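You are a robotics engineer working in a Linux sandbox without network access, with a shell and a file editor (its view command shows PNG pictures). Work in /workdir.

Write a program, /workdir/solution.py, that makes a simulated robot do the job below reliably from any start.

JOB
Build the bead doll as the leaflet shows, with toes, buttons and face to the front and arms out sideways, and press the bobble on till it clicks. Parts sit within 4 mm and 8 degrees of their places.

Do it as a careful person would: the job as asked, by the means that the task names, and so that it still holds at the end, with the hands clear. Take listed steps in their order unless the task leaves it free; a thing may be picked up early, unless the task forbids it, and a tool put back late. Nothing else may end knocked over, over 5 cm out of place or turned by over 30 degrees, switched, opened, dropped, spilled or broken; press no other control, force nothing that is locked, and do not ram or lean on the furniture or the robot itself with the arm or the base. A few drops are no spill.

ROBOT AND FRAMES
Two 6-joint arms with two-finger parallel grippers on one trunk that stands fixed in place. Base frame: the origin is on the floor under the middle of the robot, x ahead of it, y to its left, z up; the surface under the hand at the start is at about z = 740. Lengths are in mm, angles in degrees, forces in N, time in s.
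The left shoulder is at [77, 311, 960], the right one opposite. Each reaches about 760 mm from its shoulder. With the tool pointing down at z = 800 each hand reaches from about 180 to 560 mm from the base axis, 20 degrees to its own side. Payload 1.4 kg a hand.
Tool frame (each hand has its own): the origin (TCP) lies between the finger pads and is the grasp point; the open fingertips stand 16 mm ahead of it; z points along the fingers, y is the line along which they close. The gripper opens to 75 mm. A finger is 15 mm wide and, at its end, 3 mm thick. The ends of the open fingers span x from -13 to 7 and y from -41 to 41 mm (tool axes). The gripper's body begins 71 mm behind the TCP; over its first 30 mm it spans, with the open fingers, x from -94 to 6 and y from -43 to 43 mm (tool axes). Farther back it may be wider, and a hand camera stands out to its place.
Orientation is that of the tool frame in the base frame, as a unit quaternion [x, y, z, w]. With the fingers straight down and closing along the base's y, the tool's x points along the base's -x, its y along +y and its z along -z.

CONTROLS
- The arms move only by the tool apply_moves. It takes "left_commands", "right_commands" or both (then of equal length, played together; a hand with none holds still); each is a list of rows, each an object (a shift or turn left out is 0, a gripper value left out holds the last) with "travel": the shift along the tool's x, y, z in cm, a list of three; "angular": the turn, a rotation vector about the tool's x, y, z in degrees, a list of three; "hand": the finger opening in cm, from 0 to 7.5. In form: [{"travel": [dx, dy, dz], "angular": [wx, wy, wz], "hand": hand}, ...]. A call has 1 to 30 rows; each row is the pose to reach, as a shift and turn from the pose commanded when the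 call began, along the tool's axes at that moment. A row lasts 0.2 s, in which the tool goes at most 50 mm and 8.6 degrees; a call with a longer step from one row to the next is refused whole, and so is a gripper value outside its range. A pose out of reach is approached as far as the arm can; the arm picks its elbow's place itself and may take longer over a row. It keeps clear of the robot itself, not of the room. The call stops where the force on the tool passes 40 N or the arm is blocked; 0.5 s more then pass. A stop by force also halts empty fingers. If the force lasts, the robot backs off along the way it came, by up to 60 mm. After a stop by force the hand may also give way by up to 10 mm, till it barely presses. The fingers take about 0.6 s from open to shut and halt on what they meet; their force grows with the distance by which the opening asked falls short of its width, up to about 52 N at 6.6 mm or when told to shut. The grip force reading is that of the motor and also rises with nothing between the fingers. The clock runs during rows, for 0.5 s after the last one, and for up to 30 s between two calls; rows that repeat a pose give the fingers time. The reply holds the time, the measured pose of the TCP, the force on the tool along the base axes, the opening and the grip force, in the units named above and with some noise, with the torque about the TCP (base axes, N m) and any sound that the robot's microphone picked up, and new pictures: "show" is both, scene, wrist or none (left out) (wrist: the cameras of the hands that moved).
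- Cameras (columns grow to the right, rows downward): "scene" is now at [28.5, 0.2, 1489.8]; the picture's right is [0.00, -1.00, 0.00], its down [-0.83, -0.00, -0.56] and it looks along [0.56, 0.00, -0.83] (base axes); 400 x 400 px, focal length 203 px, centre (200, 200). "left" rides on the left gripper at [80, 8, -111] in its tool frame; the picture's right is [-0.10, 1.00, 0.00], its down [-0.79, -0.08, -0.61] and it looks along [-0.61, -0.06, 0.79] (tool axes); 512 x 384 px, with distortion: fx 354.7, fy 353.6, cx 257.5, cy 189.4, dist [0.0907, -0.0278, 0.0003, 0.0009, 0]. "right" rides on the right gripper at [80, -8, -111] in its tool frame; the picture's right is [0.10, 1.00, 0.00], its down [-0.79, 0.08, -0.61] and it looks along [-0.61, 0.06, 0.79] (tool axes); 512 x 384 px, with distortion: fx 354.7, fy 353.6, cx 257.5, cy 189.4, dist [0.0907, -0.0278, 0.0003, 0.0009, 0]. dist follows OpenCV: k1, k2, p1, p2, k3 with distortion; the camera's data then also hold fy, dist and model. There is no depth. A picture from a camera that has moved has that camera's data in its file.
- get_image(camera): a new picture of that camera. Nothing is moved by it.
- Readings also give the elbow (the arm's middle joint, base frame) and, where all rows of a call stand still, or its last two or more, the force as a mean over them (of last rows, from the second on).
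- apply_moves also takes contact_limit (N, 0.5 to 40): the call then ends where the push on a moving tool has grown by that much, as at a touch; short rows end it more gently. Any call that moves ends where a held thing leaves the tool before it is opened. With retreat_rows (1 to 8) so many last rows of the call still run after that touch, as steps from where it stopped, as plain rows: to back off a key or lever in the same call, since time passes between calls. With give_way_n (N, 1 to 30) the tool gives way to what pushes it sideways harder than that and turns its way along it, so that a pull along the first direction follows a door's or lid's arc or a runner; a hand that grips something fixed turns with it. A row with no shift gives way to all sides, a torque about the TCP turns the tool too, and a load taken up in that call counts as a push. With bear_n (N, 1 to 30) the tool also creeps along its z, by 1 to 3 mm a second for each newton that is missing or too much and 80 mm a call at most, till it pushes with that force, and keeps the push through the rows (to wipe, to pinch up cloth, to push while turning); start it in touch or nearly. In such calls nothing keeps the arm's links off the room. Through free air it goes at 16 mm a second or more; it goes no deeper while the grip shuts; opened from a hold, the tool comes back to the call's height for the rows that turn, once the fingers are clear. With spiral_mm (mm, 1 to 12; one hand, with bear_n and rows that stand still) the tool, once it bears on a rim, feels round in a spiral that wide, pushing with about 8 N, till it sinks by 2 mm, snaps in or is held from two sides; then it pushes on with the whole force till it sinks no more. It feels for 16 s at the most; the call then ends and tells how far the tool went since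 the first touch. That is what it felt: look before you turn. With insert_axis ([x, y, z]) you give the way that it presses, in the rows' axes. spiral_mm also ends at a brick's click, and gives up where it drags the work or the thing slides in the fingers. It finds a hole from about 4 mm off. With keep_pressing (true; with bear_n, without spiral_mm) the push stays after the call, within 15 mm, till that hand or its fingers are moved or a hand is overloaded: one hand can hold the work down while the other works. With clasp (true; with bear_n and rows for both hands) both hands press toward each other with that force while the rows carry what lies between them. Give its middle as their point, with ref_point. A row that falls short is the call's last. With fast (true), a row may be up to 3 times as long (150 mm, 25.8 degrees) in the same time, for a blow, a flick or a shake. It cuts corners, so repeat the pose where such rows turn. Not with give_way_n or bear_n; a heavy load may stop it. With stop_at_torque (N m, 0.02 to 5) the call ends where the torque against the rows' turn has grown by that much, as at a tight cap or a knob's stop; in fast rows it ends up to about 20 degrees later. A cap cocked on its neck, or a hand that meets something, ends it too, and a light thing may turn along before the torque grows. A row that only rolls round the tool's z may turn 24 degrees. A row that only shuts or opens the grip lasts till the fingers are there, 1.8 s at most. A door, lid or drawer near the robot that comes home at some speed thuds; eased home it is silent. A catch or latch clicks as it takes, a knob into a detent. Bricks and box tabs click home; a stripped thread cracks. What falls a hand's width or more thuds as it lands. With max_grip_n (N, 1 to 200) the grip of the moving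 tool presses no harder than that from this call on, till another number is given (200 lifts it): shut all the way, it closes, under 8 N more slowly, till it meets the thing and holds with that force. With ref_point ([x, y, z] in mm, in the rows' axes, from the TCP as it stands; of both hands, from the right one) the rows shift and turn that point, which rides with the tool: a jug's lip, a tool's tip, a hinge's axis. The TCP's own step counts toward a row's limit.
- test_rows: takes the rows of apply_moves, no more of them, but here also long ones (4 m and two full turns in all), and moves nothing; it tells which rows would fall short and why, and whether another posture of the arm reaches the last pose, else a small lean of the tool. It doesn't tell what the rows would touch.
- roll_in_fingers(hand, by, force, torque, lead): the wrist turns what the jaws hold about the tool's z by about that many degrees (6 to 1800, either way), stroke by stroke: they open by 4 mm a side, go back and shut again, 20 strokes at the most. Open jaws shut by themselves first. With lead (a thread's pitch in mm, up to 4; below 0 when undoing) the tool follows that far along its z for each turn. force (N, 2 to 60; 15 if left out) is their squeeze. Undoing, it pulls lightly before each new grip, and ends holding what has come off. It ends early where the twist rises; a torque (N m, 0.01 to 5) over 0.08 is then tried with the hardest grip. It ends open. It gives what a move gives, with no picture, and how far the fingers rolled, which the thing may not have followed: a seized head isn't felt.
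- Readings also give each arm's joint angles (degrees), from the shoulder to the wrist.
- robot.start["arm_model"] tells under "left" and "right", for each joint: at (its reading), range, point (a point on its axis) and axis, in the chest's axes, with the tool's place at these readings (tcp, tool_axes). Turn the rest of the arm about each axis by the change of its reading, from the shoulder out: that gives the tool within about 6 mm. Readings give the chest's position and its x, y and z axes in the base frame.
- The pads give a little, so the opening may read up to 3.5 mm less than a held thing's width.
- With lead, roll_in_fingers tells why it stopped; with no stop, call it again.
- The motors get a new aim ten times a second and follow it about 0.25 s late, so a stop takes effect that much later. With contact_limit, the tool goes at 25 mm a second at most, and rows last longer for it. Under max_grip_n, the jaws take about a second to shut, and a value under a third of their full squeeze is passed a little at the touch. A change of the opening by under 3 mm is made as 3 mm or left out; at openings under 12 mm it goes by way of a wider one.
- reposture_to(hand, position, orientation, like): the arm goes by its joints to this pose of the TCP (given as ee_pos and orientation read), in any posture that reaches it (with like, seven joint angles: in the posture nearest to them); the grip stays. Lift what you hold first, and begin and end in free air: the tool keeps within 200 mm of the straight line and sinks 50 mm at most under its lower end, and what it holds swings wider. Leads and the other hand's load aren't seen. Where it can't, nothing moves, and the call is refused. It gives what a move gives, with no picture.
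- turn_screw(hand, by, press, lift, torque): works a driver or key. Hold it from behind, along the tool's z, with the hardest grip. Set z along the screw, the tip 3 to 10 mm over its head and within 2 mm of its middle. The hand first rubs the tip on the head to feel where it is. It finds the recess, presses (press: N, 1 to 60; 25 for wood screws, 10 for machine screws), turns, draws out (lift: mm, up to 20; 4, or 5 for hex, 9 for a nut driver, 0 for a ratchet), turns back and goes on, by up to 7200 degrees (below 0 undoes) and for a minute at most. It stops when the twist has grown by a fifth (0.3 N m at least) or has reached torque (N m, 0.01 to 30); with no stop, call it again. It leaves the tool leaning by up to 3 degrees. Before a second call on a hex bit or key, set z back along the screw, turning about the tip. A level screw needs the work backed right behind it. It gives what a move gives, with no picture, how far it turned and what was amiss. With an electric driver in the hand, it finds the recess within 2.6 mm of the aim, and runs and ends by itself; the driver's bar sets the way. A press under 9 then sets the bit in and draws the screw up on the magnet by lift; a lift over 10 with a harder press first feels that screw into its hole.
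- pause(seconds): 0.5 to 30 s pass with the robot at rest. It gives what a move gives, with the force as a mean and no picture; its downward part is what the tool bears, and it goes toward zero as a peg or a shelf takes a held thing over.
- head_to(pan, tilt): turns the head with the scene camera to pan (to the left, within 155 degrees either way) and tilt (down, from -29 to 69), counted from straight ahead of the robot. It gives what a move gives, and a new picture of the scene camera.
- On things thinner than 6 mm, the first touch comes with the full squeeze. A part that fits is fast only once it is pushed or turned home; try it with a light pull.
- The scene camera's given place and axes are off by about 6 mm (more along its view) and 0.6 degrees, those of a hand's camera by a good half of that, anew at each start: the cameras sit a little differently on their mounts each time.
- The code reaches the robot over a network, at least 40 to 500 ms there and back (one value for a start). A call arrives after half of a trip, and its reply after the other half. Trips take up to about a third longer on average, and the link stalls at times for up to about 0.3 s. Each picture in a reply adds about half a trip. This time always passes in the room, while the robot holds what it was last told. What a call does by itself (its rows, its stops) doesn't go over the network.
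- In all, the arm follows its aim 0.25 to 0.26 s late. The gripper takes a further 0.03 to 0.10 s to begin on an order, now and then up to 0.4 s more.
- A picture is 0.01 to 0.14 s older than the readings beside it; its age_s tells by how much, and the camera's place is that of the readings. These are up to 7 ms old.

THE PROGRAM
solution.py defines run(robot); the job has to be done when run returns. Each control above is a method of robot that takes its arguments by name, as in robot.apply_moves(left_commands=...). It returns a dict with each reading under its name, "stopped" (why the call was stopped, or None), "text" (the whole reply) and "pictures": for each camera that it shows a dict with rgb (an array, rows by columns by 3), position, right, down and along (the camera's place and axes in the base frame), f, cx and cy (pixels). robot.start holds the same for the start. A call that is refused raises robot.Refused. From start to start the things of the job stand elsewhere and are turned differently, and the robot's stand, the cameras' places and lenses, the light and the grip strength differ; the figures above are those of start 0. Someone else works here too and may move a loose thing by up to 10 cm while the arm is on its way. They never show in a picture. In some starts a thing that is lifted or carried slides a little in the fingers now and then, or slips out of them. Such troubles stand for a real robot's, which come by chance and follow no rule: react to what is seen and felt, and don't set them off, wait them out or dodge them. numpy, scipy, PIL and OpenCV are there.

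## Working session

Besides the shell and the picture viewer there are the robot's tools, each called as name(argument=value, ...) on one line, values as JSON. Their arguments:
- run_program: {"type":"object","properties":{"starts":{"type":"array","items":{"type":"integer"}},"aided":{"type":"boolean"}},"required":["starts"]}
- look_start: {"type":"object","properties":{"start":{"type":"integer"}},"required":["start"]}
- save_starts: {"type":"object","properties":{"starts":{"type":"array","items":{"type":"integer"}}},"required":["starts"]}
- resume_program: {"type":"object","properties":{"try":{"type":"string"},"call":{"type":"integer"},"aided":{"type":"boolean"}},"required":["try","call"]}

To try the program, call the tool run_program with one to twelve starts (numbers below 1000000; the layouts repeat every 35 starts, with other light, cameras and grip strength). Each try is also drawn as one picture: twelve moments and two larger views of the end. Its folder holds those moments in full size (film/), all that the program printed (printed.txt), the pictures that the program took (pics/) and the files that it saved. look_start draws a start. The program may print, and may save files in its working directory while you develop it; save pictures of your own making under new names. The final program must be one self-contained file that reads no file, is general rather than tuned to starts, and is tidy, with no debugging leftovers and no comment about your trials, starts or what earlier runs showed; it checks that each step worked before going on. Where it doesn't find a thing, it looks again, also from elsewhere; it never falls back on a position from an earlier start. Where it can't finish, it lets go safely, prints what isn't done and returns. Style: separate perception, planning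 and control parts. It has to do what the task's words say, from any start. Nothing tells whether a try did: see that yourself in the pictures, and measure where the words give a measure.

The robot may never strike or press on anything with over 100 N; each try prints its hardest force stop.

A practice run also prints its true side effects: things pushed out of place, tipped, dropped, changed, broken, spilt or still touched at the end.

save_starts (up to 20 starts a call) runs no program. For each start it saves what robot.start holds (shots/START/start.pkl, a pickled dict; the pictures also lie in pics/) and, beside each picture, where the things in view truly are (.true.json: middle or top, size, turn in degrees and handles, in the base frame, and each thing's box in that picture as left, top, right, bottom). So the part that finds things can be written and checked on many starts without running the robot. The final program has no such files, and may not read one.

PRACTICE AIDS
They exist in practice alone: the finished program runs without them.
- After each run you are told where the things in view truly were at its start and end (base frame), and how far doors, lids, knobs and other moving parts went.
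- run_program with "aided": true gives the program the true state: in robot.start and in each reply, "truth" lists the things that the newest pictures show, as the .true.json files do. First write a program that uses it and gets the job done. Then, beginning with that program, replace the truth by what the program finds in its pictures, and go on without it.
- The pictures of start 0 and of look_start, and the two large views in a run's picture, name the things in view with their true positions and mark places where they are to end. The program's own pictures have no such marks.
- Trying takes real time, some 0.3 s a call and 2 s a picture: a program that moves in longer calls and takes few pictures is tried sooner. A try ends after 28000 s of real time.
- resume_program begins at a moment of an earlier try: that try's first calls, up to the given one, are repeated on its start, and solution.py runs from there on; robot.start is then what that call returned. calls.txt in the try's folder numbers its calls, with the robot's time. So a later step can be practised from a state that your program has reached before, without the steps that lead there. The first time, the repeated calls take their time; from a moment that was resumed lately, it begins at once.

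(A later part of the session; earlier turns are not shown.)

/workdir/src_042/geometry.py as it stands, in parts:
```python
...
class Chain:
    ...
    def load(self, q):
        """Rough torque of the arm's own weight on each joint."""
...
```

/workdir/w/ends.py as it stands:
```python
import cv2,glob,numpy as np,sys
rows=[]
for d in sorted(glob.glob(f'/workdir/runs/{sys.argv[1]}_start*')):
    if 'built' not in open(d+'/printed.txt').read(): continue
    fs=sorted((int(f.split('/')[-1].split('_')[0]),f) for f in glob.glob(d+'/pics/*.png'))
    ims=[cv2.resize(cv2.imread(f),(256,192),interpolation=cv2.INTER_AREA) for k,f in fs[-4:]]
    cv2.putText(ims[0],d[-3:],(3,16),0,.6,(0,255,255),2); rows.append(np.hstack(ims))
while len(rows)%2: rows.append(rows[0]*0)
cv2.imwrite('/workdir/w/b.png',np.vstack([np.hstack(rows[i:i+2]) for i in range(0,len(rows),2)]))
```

```bash
cd /workdir; export OMP_NUM_THREADS=1 OPENBLAS_NUM_THREADS=1; python w/ends.py 043; cat w/cs.py; ls runs/043_start242/pics | tail -70 | tr '\n' ' '; grep -n "plinth" src/shapes.py src/scene.py src/world.py | head -30; ls shots | tr '\n' ' '
```

```text
import sys,glob,cv2,numpy as np
run,a,b=sys.argv[1],int(sys.argv[2]),int(sys.argv[3]); n=int(sys.argv[4]) if len(sys.argv)>4 else 6
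fs=sorted((int(f.split('/')[-1].split('_')[0]),f) for f in glob.glob(f'/workdir/runs/{run}/pics/*.png'))
w=1500//n; ims=[]
for k,f in fs:
    if a<=k<=b:
        im=cv2.resize(cv2.imread(f),(w,w*3//4),interpolation=cv2.INTER_AREA); cv2.putText(im,f"{k}{f.split('_')[-1][0]}",(3,14),0,.5,(0,255,255)); ims.append(im)
while len(ims)%n: ims.append(ims[0]*0)
cv2.imwrite('/workdir/w/a.png',np.vstack([np.hstack(ims[i:i+n]) for i in range(0,len(ims),n)]))
834_left.json 834_left.png 838_right.json 838_right.png 841_left.json 841_left.png 846_right.json 846_right.png 849_left.json 849_left.png 852_right.json 852_right.png 855_left.json 855_left.png 858_left.json 858_left.png 864_left.json 864_left.png 872_left.json 872_left.png 874_left.json 874_left.png 878_left.json 878_left.png 880_left.json 880_left.png 885_right.json 885_right.png 887_left.json 887_left.png 888_right.json 888_right.png 899_right.json 899_right.png 906_left.json 906_left.png 925_left.json 925_left.png 927_left.json 927_left.png 933_right.json 933_right.png 937_right.json 937_right.png 947_right.json 947_right.png 951_right.json 951_right.png 955_right.json 955_right.png 957_right.json 957_right.png 963_left.json 963_left.png 966_right.json 966_right.png 967_left.json 967_left.png 972_left.json 972_left.png 977_right.json 977_right.png 988_right.json 988_right.png 990_right.json 990_right.png 992_right.json 992_right.png 995_right.json 995_right.png src/shapes.py:98:        "plinth": [Solid("walnut", lathe([(54.8, 0), (54.8, 8.1)], sides=48)),
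src/shapes.py:144:    "bodice": Kind(1, ("purple",), 360), "plinth": Kind(1, ("walnut",), 180), "flounce": Kind(1, ("pink",), 0),
src/shapes.py:149:MARKED = ("plinth", "skirt", "bodice", "head", "wig")
src/shapes.py:172:    return bulk(kind) if kind in ("plinth", "skirt") else [solid for solid in SHAPES[kind] if not solid.mark]
src/shapes.py:185:    if kind in ("plinth", "rest", "bobble"):
src/shapes.py:205:    spacing = 7.0 if kind in ("plinth", "rest") else 3.5
src/scene.py:70:            gap = 7 if kind in ("stocking", "plinth", "rest") else 3
src/scene.py:193:        """For each pose: how well the marks in view, or the plinth's pegs, stand out from what surrounds them."""
src/scene.py:323:    LANDMARKS = ("skirt", "hat", "wig", "bodice", "plinth", "flounce", "sash", "ruff")
src/scene.py:362:        return np.linalg.norm(a.middle - b.middle) < (60 if {a.kind, b.kind} & {"plinth", "rest"} else 24)
src/scene.py:407:                  and not (body.faced and body.mounted and body.kind in ("plinth", "skirt"))]
0 1 10 11 12 13 14 15 16 17 18 19 2 20 21 22 23 24 25 26 27 28 29 3 30 31 32 33 34 4 5 6 7 8 9 
```

View /workdir/runs/043_start233/film.png

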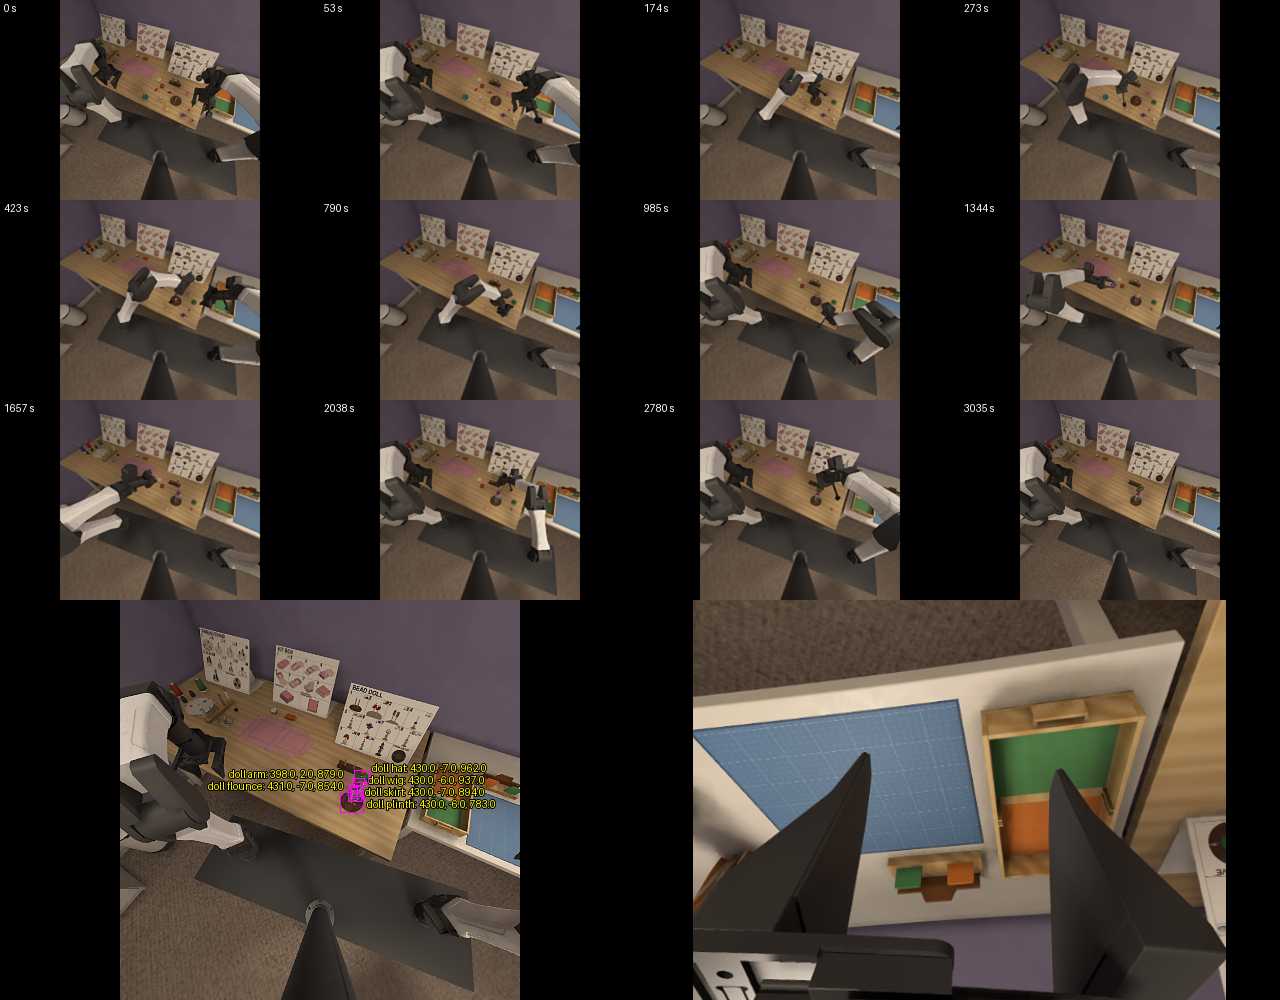

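```bash
cd /workdir; sed -n 95,104p src/shapes.py; python - <<'E'
import json,glob
for s in range(35):
    d={}
    for f in glob.glob(f'shots/{s}/**/*.true.json',recursive=True):
        j=json.load(open(f)); j=j if isinstance(j,list) else j.get('things',j)
        for t in j:
            n=t.get('name') or t.get('what') or str(t)[:30]
            if n in('doll plinth','bead doll leaflet','arm rest'): d[n]=t
    print(s,{k:(v.get('yaw'),[round(x) for x in v['centre'][:2]]) for k,v in d.items()})
print(d.get('doll plinth'))
E
ls runs/043_start233/pics | sort -n | grep png | head -12; ls runs/043_start233/pics | sort -n | grep png | tail -5
```

```text
    both = (-1, 1)
    petals = np.radians(np.arange(30, 390, 60))
    return {
        "plinth": [Solid("walnut", lathe([(54.8, 0), (54.8, 8.1)], sides=48)),
                   Solid("walnut", lathe([(50.1, 8.1), (50.1, 14.4), (48.7, 15.2)], sides=48)),
                   *[peg(2.9, 15.2, 85, 15 * s) for s in both]],
        "rest": [Solid("walnut", block((-64.3, -24.4, 0), (64.3, 24.4, 9))),
                 *[Solid("beech", lathe([(4.45, 9), (4.45, 51.4)], (26 * s, 0, 0), 16)) for s in both],
                 *[peg(2.6, 51.4, 65, 26 * s) for s in both]],
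        "shoe": [Solid("red", lathe([(10.2, 0), (10.2, 12.7), (8.7, 14.1)])),
0 {'doll plinth': (-86.0, [508, 14])}
1 {'doll plinth': (-101.0, [504, 31])}
2 {'doll plinth': (-52.0, [393, 132])}
3 {'doll plinth': (-100.0, [516, 79])}
4 {'doll plinth': (-54.0, [513, 76])}
5 {'doll plinth': (-57.0, [513, -40])}
6 {'doll plinth': (-54.0, [463, 126])}
7 {'doll plinth': (-54.0, [463, 126])}
8 {'doll plinth': (-44.0, [510, 54])}
9 {'doll plinth': (-56.0, [463, 26])}
10 {'doll plinth': (-54.0, [463, 26])}
11 {'doll plinth': (-98.0, [504, -7])}
12 {'doll plinth': (-68.0, [411, 115])}
13 {'doll plinth': (-49.0, [462, 66])}
14 {'doll plinth': (-102.0, [501, 29]), 'arm rest': (-117.0, [624, -79])}
15 {'doll plinth': (-83.0, [422, 118])}
16 {'doll plinth': (-54.0, [413, 126]), 'arm rest': (-53.0, [546, 146]), 'bead doll leaflet': (-54.0, [679, 319])}
17 {'doll plinth': (-107.0, [508, 94]), 'arm rest': (-110.0, [626, 39])}
18 {'doll plinth': (-60.0, [441, 108])}
19 {'doll plinth': (-54.0, [463, 26])}
20 {'doll plinth': (-68.0, [458, 32])}
21 {'doll plinth': (-62.0, [444, 81]), 'arm rest': (-19.0, [505, 196])}
22 {'doll plinth': (-72.0, [455, 59])}
23 {'doll plinth': (165.0, [430, -6])}
24 {'doll plinth': (-49.0, [462, 74])}
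25 {'doll plinth': (-60.0, [536, 96])}
26 {'doll plinth': (-54.0, [463, 76])}
27 {'doll plinth': (-54.0, [463, 76])}
28 {'doll plinth': (-39.0, [484, 85]), 'arm rest': (-135.0, [620, -64])}
29 {'doll plinth': (-75.0, [482, -6])}
30 {'doll plinth': (-79.0, [477, 17])}
31 {'doll plinth': (-55.0, [459, 75])}
32 {'doll plinth': (-53.0, [446, 164])}
33 {'doll plinth': (-54.0, [363, 176]), 'arm rest': (-69.0, [463, 260]), 'bead doll leaflet': (-54.0, [629, 369])}
34 {'doll plinth': (-90.0, [477, 71])}
{'name': 'doll plinth', 'centre': [477.0, 71.0, 783.0], 'size': [110.0, 110.0, 85.0], 'yaw': -90.0, 'tilt': 0, 'foot_top_z': [740.0, 825.0], 'box': [-9, 205, 0, 238]}
000_left.png
000_right.png
000_scene.png
007_left.png
010_left.png
012_left.png
015_left.png
017_left.png
020_left.png
022_left.png
025_left.png
027_left.png
1600_right.png
1602_right.png
1604_right.png
1607_left.png
1610_right.png
```

View /workdir/w/b.png

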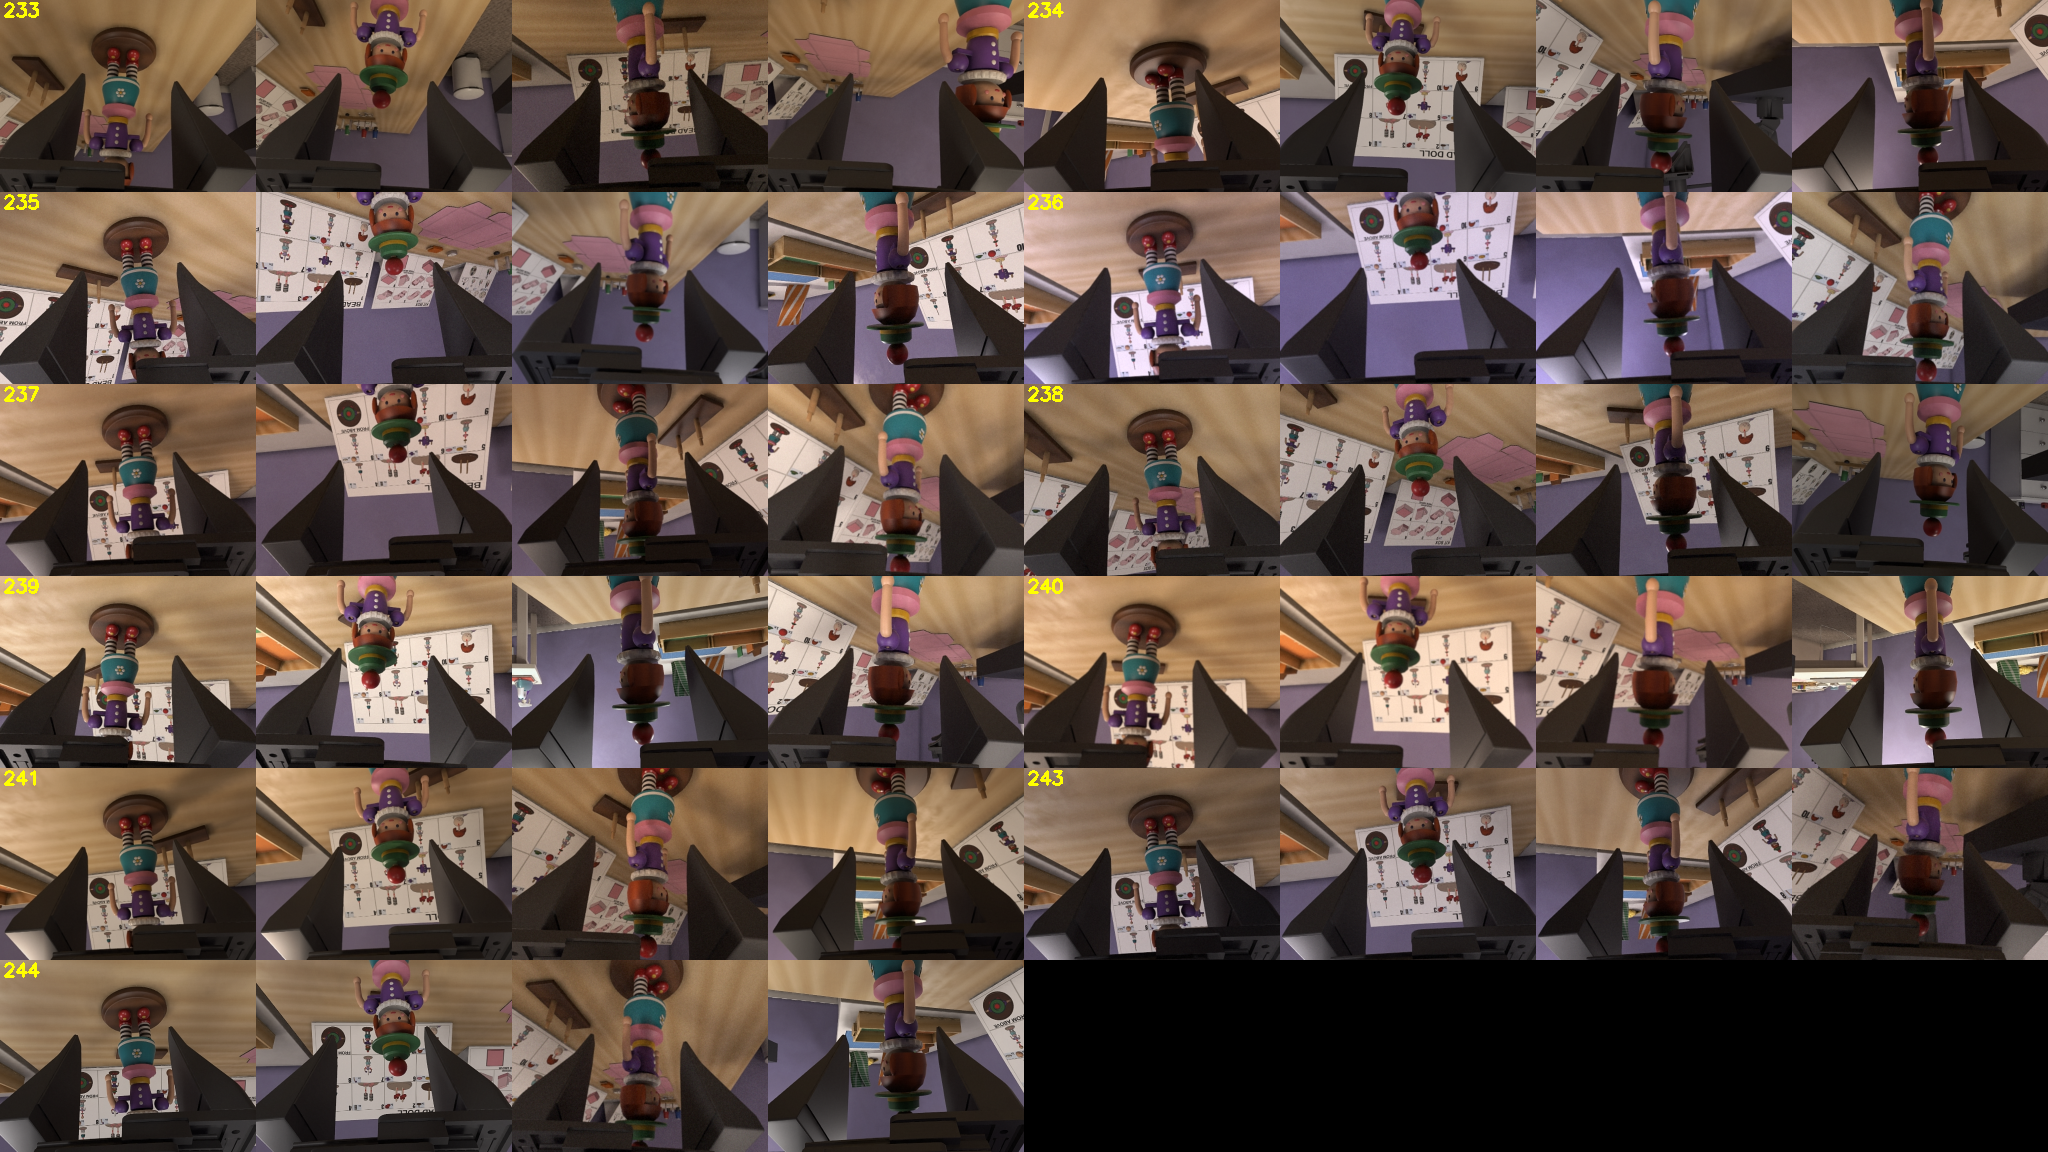

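look_start(start=233)

```text
time_s: 0.0
left_ee_pos: [260.5, 462.8, 1009.3]
left_orientation: [-0.005, 1.0, 0.004, -0.002]
left_force: [-0.2, 0.4, -0.6]
left_wrist_torque: [0.0, -0.01, 0.02]
left_width: 75.0
left_finger_force: 0.1
left_joint angles: [-33.4, 4.9, 0.0, 92.9, 82.1, 90.6, -32.9]
left_elbow: [96.2, 323.1, 1223.2]
right_ee_pos: [297.3, -148.8, 980.5]
right_orientation: [-0.004, 1.0, 0.004, 0.001]
right_force: [0.9, -0.2, -0.1]
right_wrist_torque: [0.0, 0.0, 0.03]
right_width: 75.0
right_finger_force: 0.0
right_joint angles: [28.1, 10.1, 0.0, 93.5, 76.1, 89.5, 27.6]
right_elbow: [117.9, -268.9, 1220.0]
chest position: [0.0, -0.0, 960.1]
chest axes: [[1.0, -0.0002, 0.0], [0.0002, 1.0, 0.0], [0.0, 0.0, 1.0]]
head pan, tilt: [18.3, 62.7]
pictures: runs/044_start233/pics/000_scene.png, runs/044_start233/pics/000_right.png, runs/044_start233/pics/000_left.png
```

```bash
cd /workdir; export OMP_NUM_THREADS=1 OPENBLAS_NUM_THREADS=1; ls runs/043_start242/pics | grep png | sort -n | tail -62 | tr '\n' ' '; python w/cs.py 043_start242 1120 1400 7; python - <<'E'
import json,glob,numpy as np,pickle,os
for s in range(35):
    d={}
    for f in glob.glob(f'shots/{s}/**/*.true.json',recursive=True):
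        j=json.load(open(f)); j=j if isinstance(j,list) else j.get('things',j)
        for t in j: d[t['name']]=t
    print(s,d['doll plinth']['yaw'],{k[-14:]:v.get('yaw') for k,v in d.items() if 'kit box' in k and ('right lid' in k or 'flap' in k) or 'leaflet' in k})
E
```

```text
1122_left.png 1127_right.png 1129_right.png 1134_left.png 1136_left.png 1141_right.png 1143_right.png 1148_left.png 1150_left.png 1152_left.png 1155_left.png 1160_right.png 1165_left.png 1167_left.png 1169_left.png 1171_left.png 1173_left.png 1178_right.png 1183_left.png 1185_left.png 1187_left.png 1189_left.png 1191_left.png 1197_right.png 1202_left.png 1204_left.png 1206_left.png 1208_left.png 1210_left.png 1215_right.png 1220_left.png 1222_left.png 1224_left.png 1226_left.png 1228_left.png 1233_right.png 1239_left.png 1241_left.png 1243_left.png 1245_left.png 1247_left.png 1252_right.png 1257_left.png 1259_left.png 1261_left.png 1263_left.png 1265_left.png 1270_right.png 1276_left.png 1278_left.png 1280_left.png 1282_left.png 1284_left.png 1289_right.png 1291_right.png 1295_left.png 1297_left.png 1299_left.png 1301_left.png 1306_right.png 1311_left.png 1313_left.png 0 -86.0 {'right lid wing': None}
1 -101.0 {}
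2 -52.0 {}
3 -100.0 {}
4 -54.0 {}
5 -57.0 {}
6 -54.0 {}
7 -54.0 {}
8 -44.0 {}
9 -56.0 {}
10 -54.0 {}
11 -98.0 {}
12 -68.0 {}
13 -49.0 {}
14 -102.0 {}
15 -83.0 {}
16 -54.0 {'t box lid flap': None, 'd doll leaflet': -54.0}
17 -107.0 {}
18 -60.0 {}
19 -54.0 {}
20 -68.0 {}
21 -62.0 {}
22 -72.0 {}
23 165.0 {}
24 -49.0 {}
25 -60.0 {}
26 -54.0 {}
27 -54.0 {}
28 -39.0 {}
29 -75.0 {}
30 -79.0 {}
31 -55.0 {}
32 -53.0 {}
33 -54.0 {'d doll leaflet': -54.0, 't box lid flap': None}
34 -90.0 {'right lid wing': None}
```

View /workdir/runs/044_start233/pics/000_scene.png

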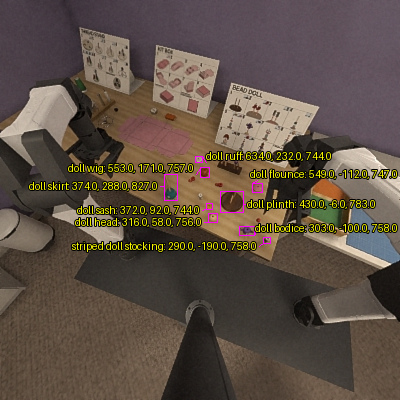

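```bash
cd /workdir; export OMP_NUM_THREADS=1 OPENBLAS_NUM_THREADS=1; python w/cs.py 043_start242 1030 1165 7
```

```text
(no output)
```

View /workdir/w/a.png

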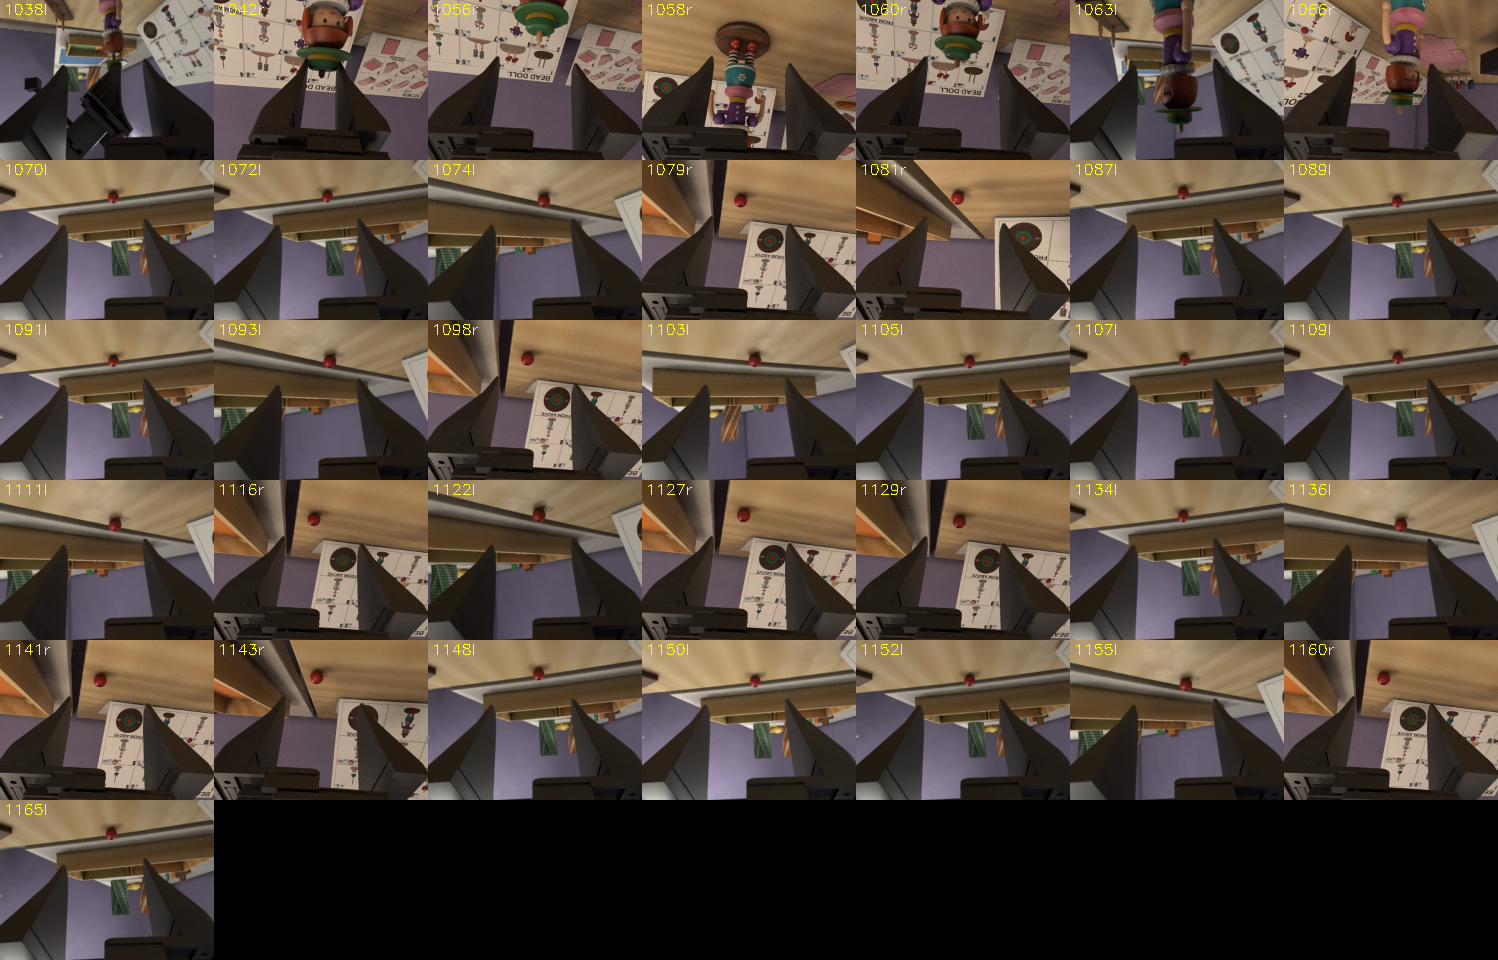

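```bash
cd /workdir; export OMP_NUM_THREADS=1 OPENBLAS_NUM_THREADS=1; cat > w/trk.py <<'E'
import sys,glob,json,cv2,numpy as np
run=sys.argv[1]; pts=[np.array(eval(a),float) for a in sys.argv[2:]]
fs=sorted((int(f.split('/')[-1].split('_')[0]),f) for f in glob.glob(f'/workdir/runs/{run}/pics/*.png') if 'scene' not in f)
rows=[]
for p in pts:
    ims=[]
    for k,f in fs:
        c=json.load(open(f[:-4]+'.json')); d=p-np.array(c['position']); z=d@c['along']
        if z<60: continue
        u=c['cx']+c['f']*(d@c['right'])/z; v=c['cy']+c['f']*(d@c['down'])/z
        if not(10<u<500 and 10<v<300): continue
        im=cv2.imread(f); r=int(c['f']*55/z)+4
        crop=cv2.getRectSubPix(im,(2*r,2*r),(u,v)); crop=cv2.resize(crop,(90,90)); cv2.putText(crop,f"{k}",(2,12),0,.42,(0,255,255)); ims.append(crop)
    ims=ims[:80]
    while len(ims)%20: ims.append(ims[0]*0)
    rows+= [np.hstack(ims[i:i+20]) for i in range(0,len(ims),20)]+[np.full((8,1800,3),255,np.uint8)]
cv2.imwrite('/workdir/w/a.png',np.vstack(rows))
E
python w/trk.py 043_start242 518,-102,749 706,-12,749; cat runs/043_start242/pics/1070_left.json | head -c 600
```

```text
{"position": [580.7, 206.0, 858.3], "right": [0.9067, 0.412, 0.0893], "down": [-0.033, -0.1419, 0.9893], "along": [0.4203, -0.9, -0.1151], "f": 354.7, "cx": 257.5, "cy": 189.4, "fy": 353.6, "dist": [0.0907, -0.0278, 0.0003, 0.0009, 0], "model": "radial", "age_s": 0.026}
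```

View /workdir/w/a.png

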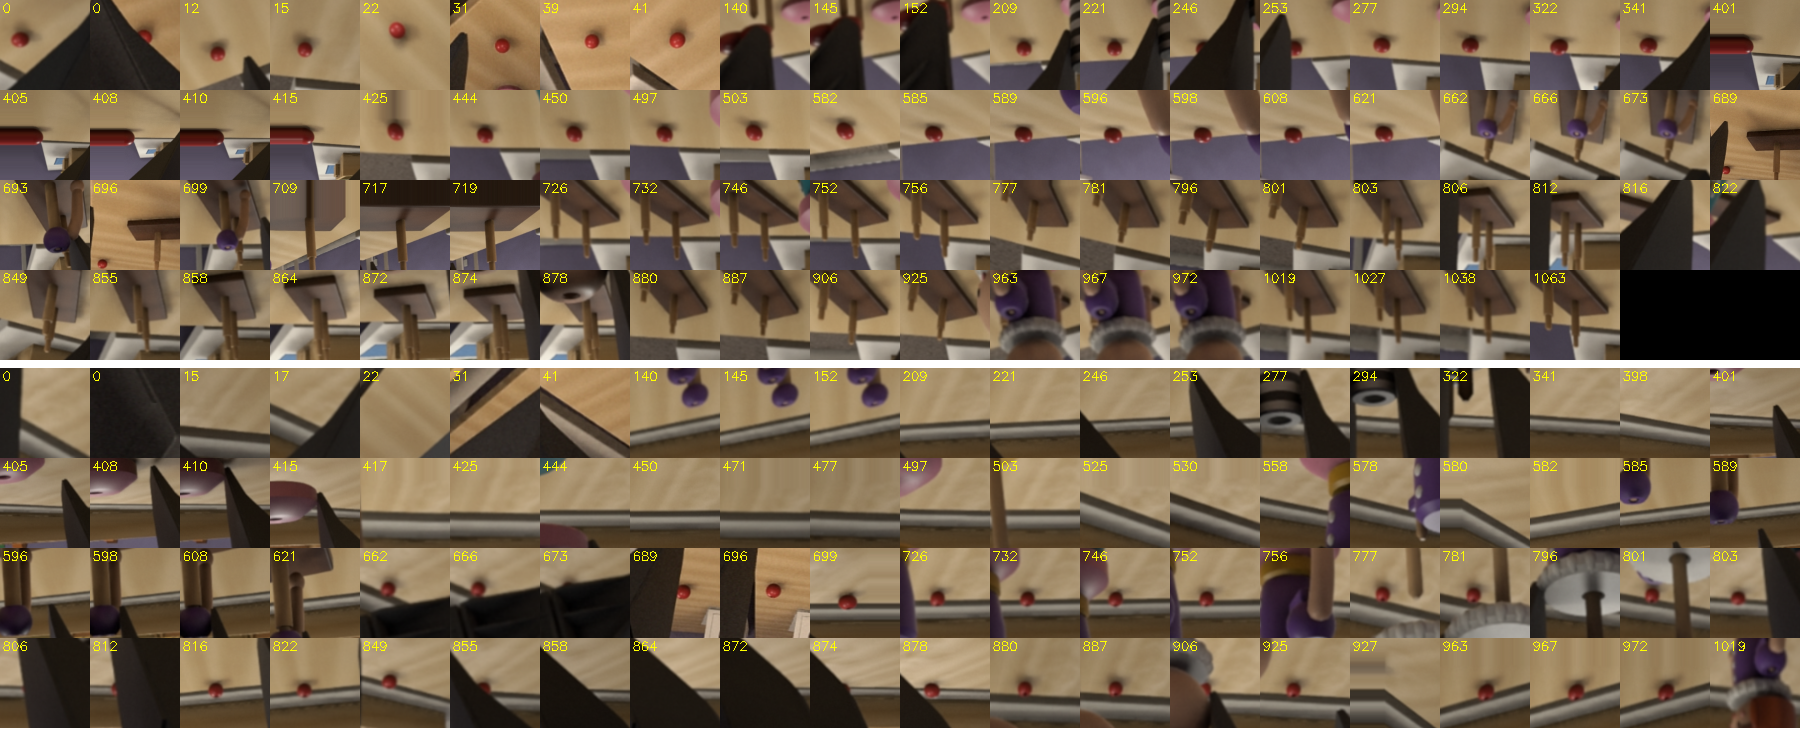

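```bash
cd /workdir; export OMP_NUM_THREADS=1 OPENBLAS_NUM_THREADS=1; python w/cs.py 043_start242 578 700 5; sed -n '/def fetch/,/def lift/p' src/job.py | tail -32
```

```text
            hands.park(opposite(side))
            out, clear = hands.way_out(side, body, planned, grasp.width)
            if hands.draw_near(side, target(clear + HOVER)):
                recheck()
            arm.set_fingers(hands.widest(side, [target(), target(clear / 2)], grasp.width, [body]))
            hands.go_to(side, target(clear + HOVER))
        self.exits[side] = target(clear + HOVER)
        for distance in (min(clear + 4, 24) if body.holder else clear + 4, 0):
            recheck(last_chance=not distance)
            hands.glide(side, target(distance), PAD, across=1.5)
        hands.settle(side, target(), PAD, 1.0, 1.0, 1.5)
        recheck()
        if any(seen) or body.holder or body.mounted:
            hands.settle(side, target(), PAD, 0.8, 0.8, 1.2)
        else:  # The camera cannot see the part: rather touch the table than ride up on the part.
            hands.settle(side, shifted(target(), -2.0 * (1 + body.empty_grips % 3) * Z), PAD, 0.8, 1.2, 1.2, tries=5)
        self.note("before closing", body)
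        opening = arm.opening
        arm.set_fingers(0, self.GRIP_FORCE)
        hands.sync()
        if not -4.5 < arm.opening - grasp.width < 2.5:
            arm.set_fingers(opening)
            self.world.loosen([body], spread_of(3, 0.5, 2, 8))
            body.examined, body.seen_from, body.empty_grips = False, [], body.empty_grips + 1
            raise Trouble(f"the fingers did not close round the {body.kind}")
        del self.exits[side]
        body.lay = body.lay if body.holder else body.place[:3, :3]
        self.doll.grasped(body, side, apply(grasp.grip, PAD[None])[0], grasp.width)
        self.check_load(body, 0.3)
        self.note("closed", body)

    def lift(self, body):
```

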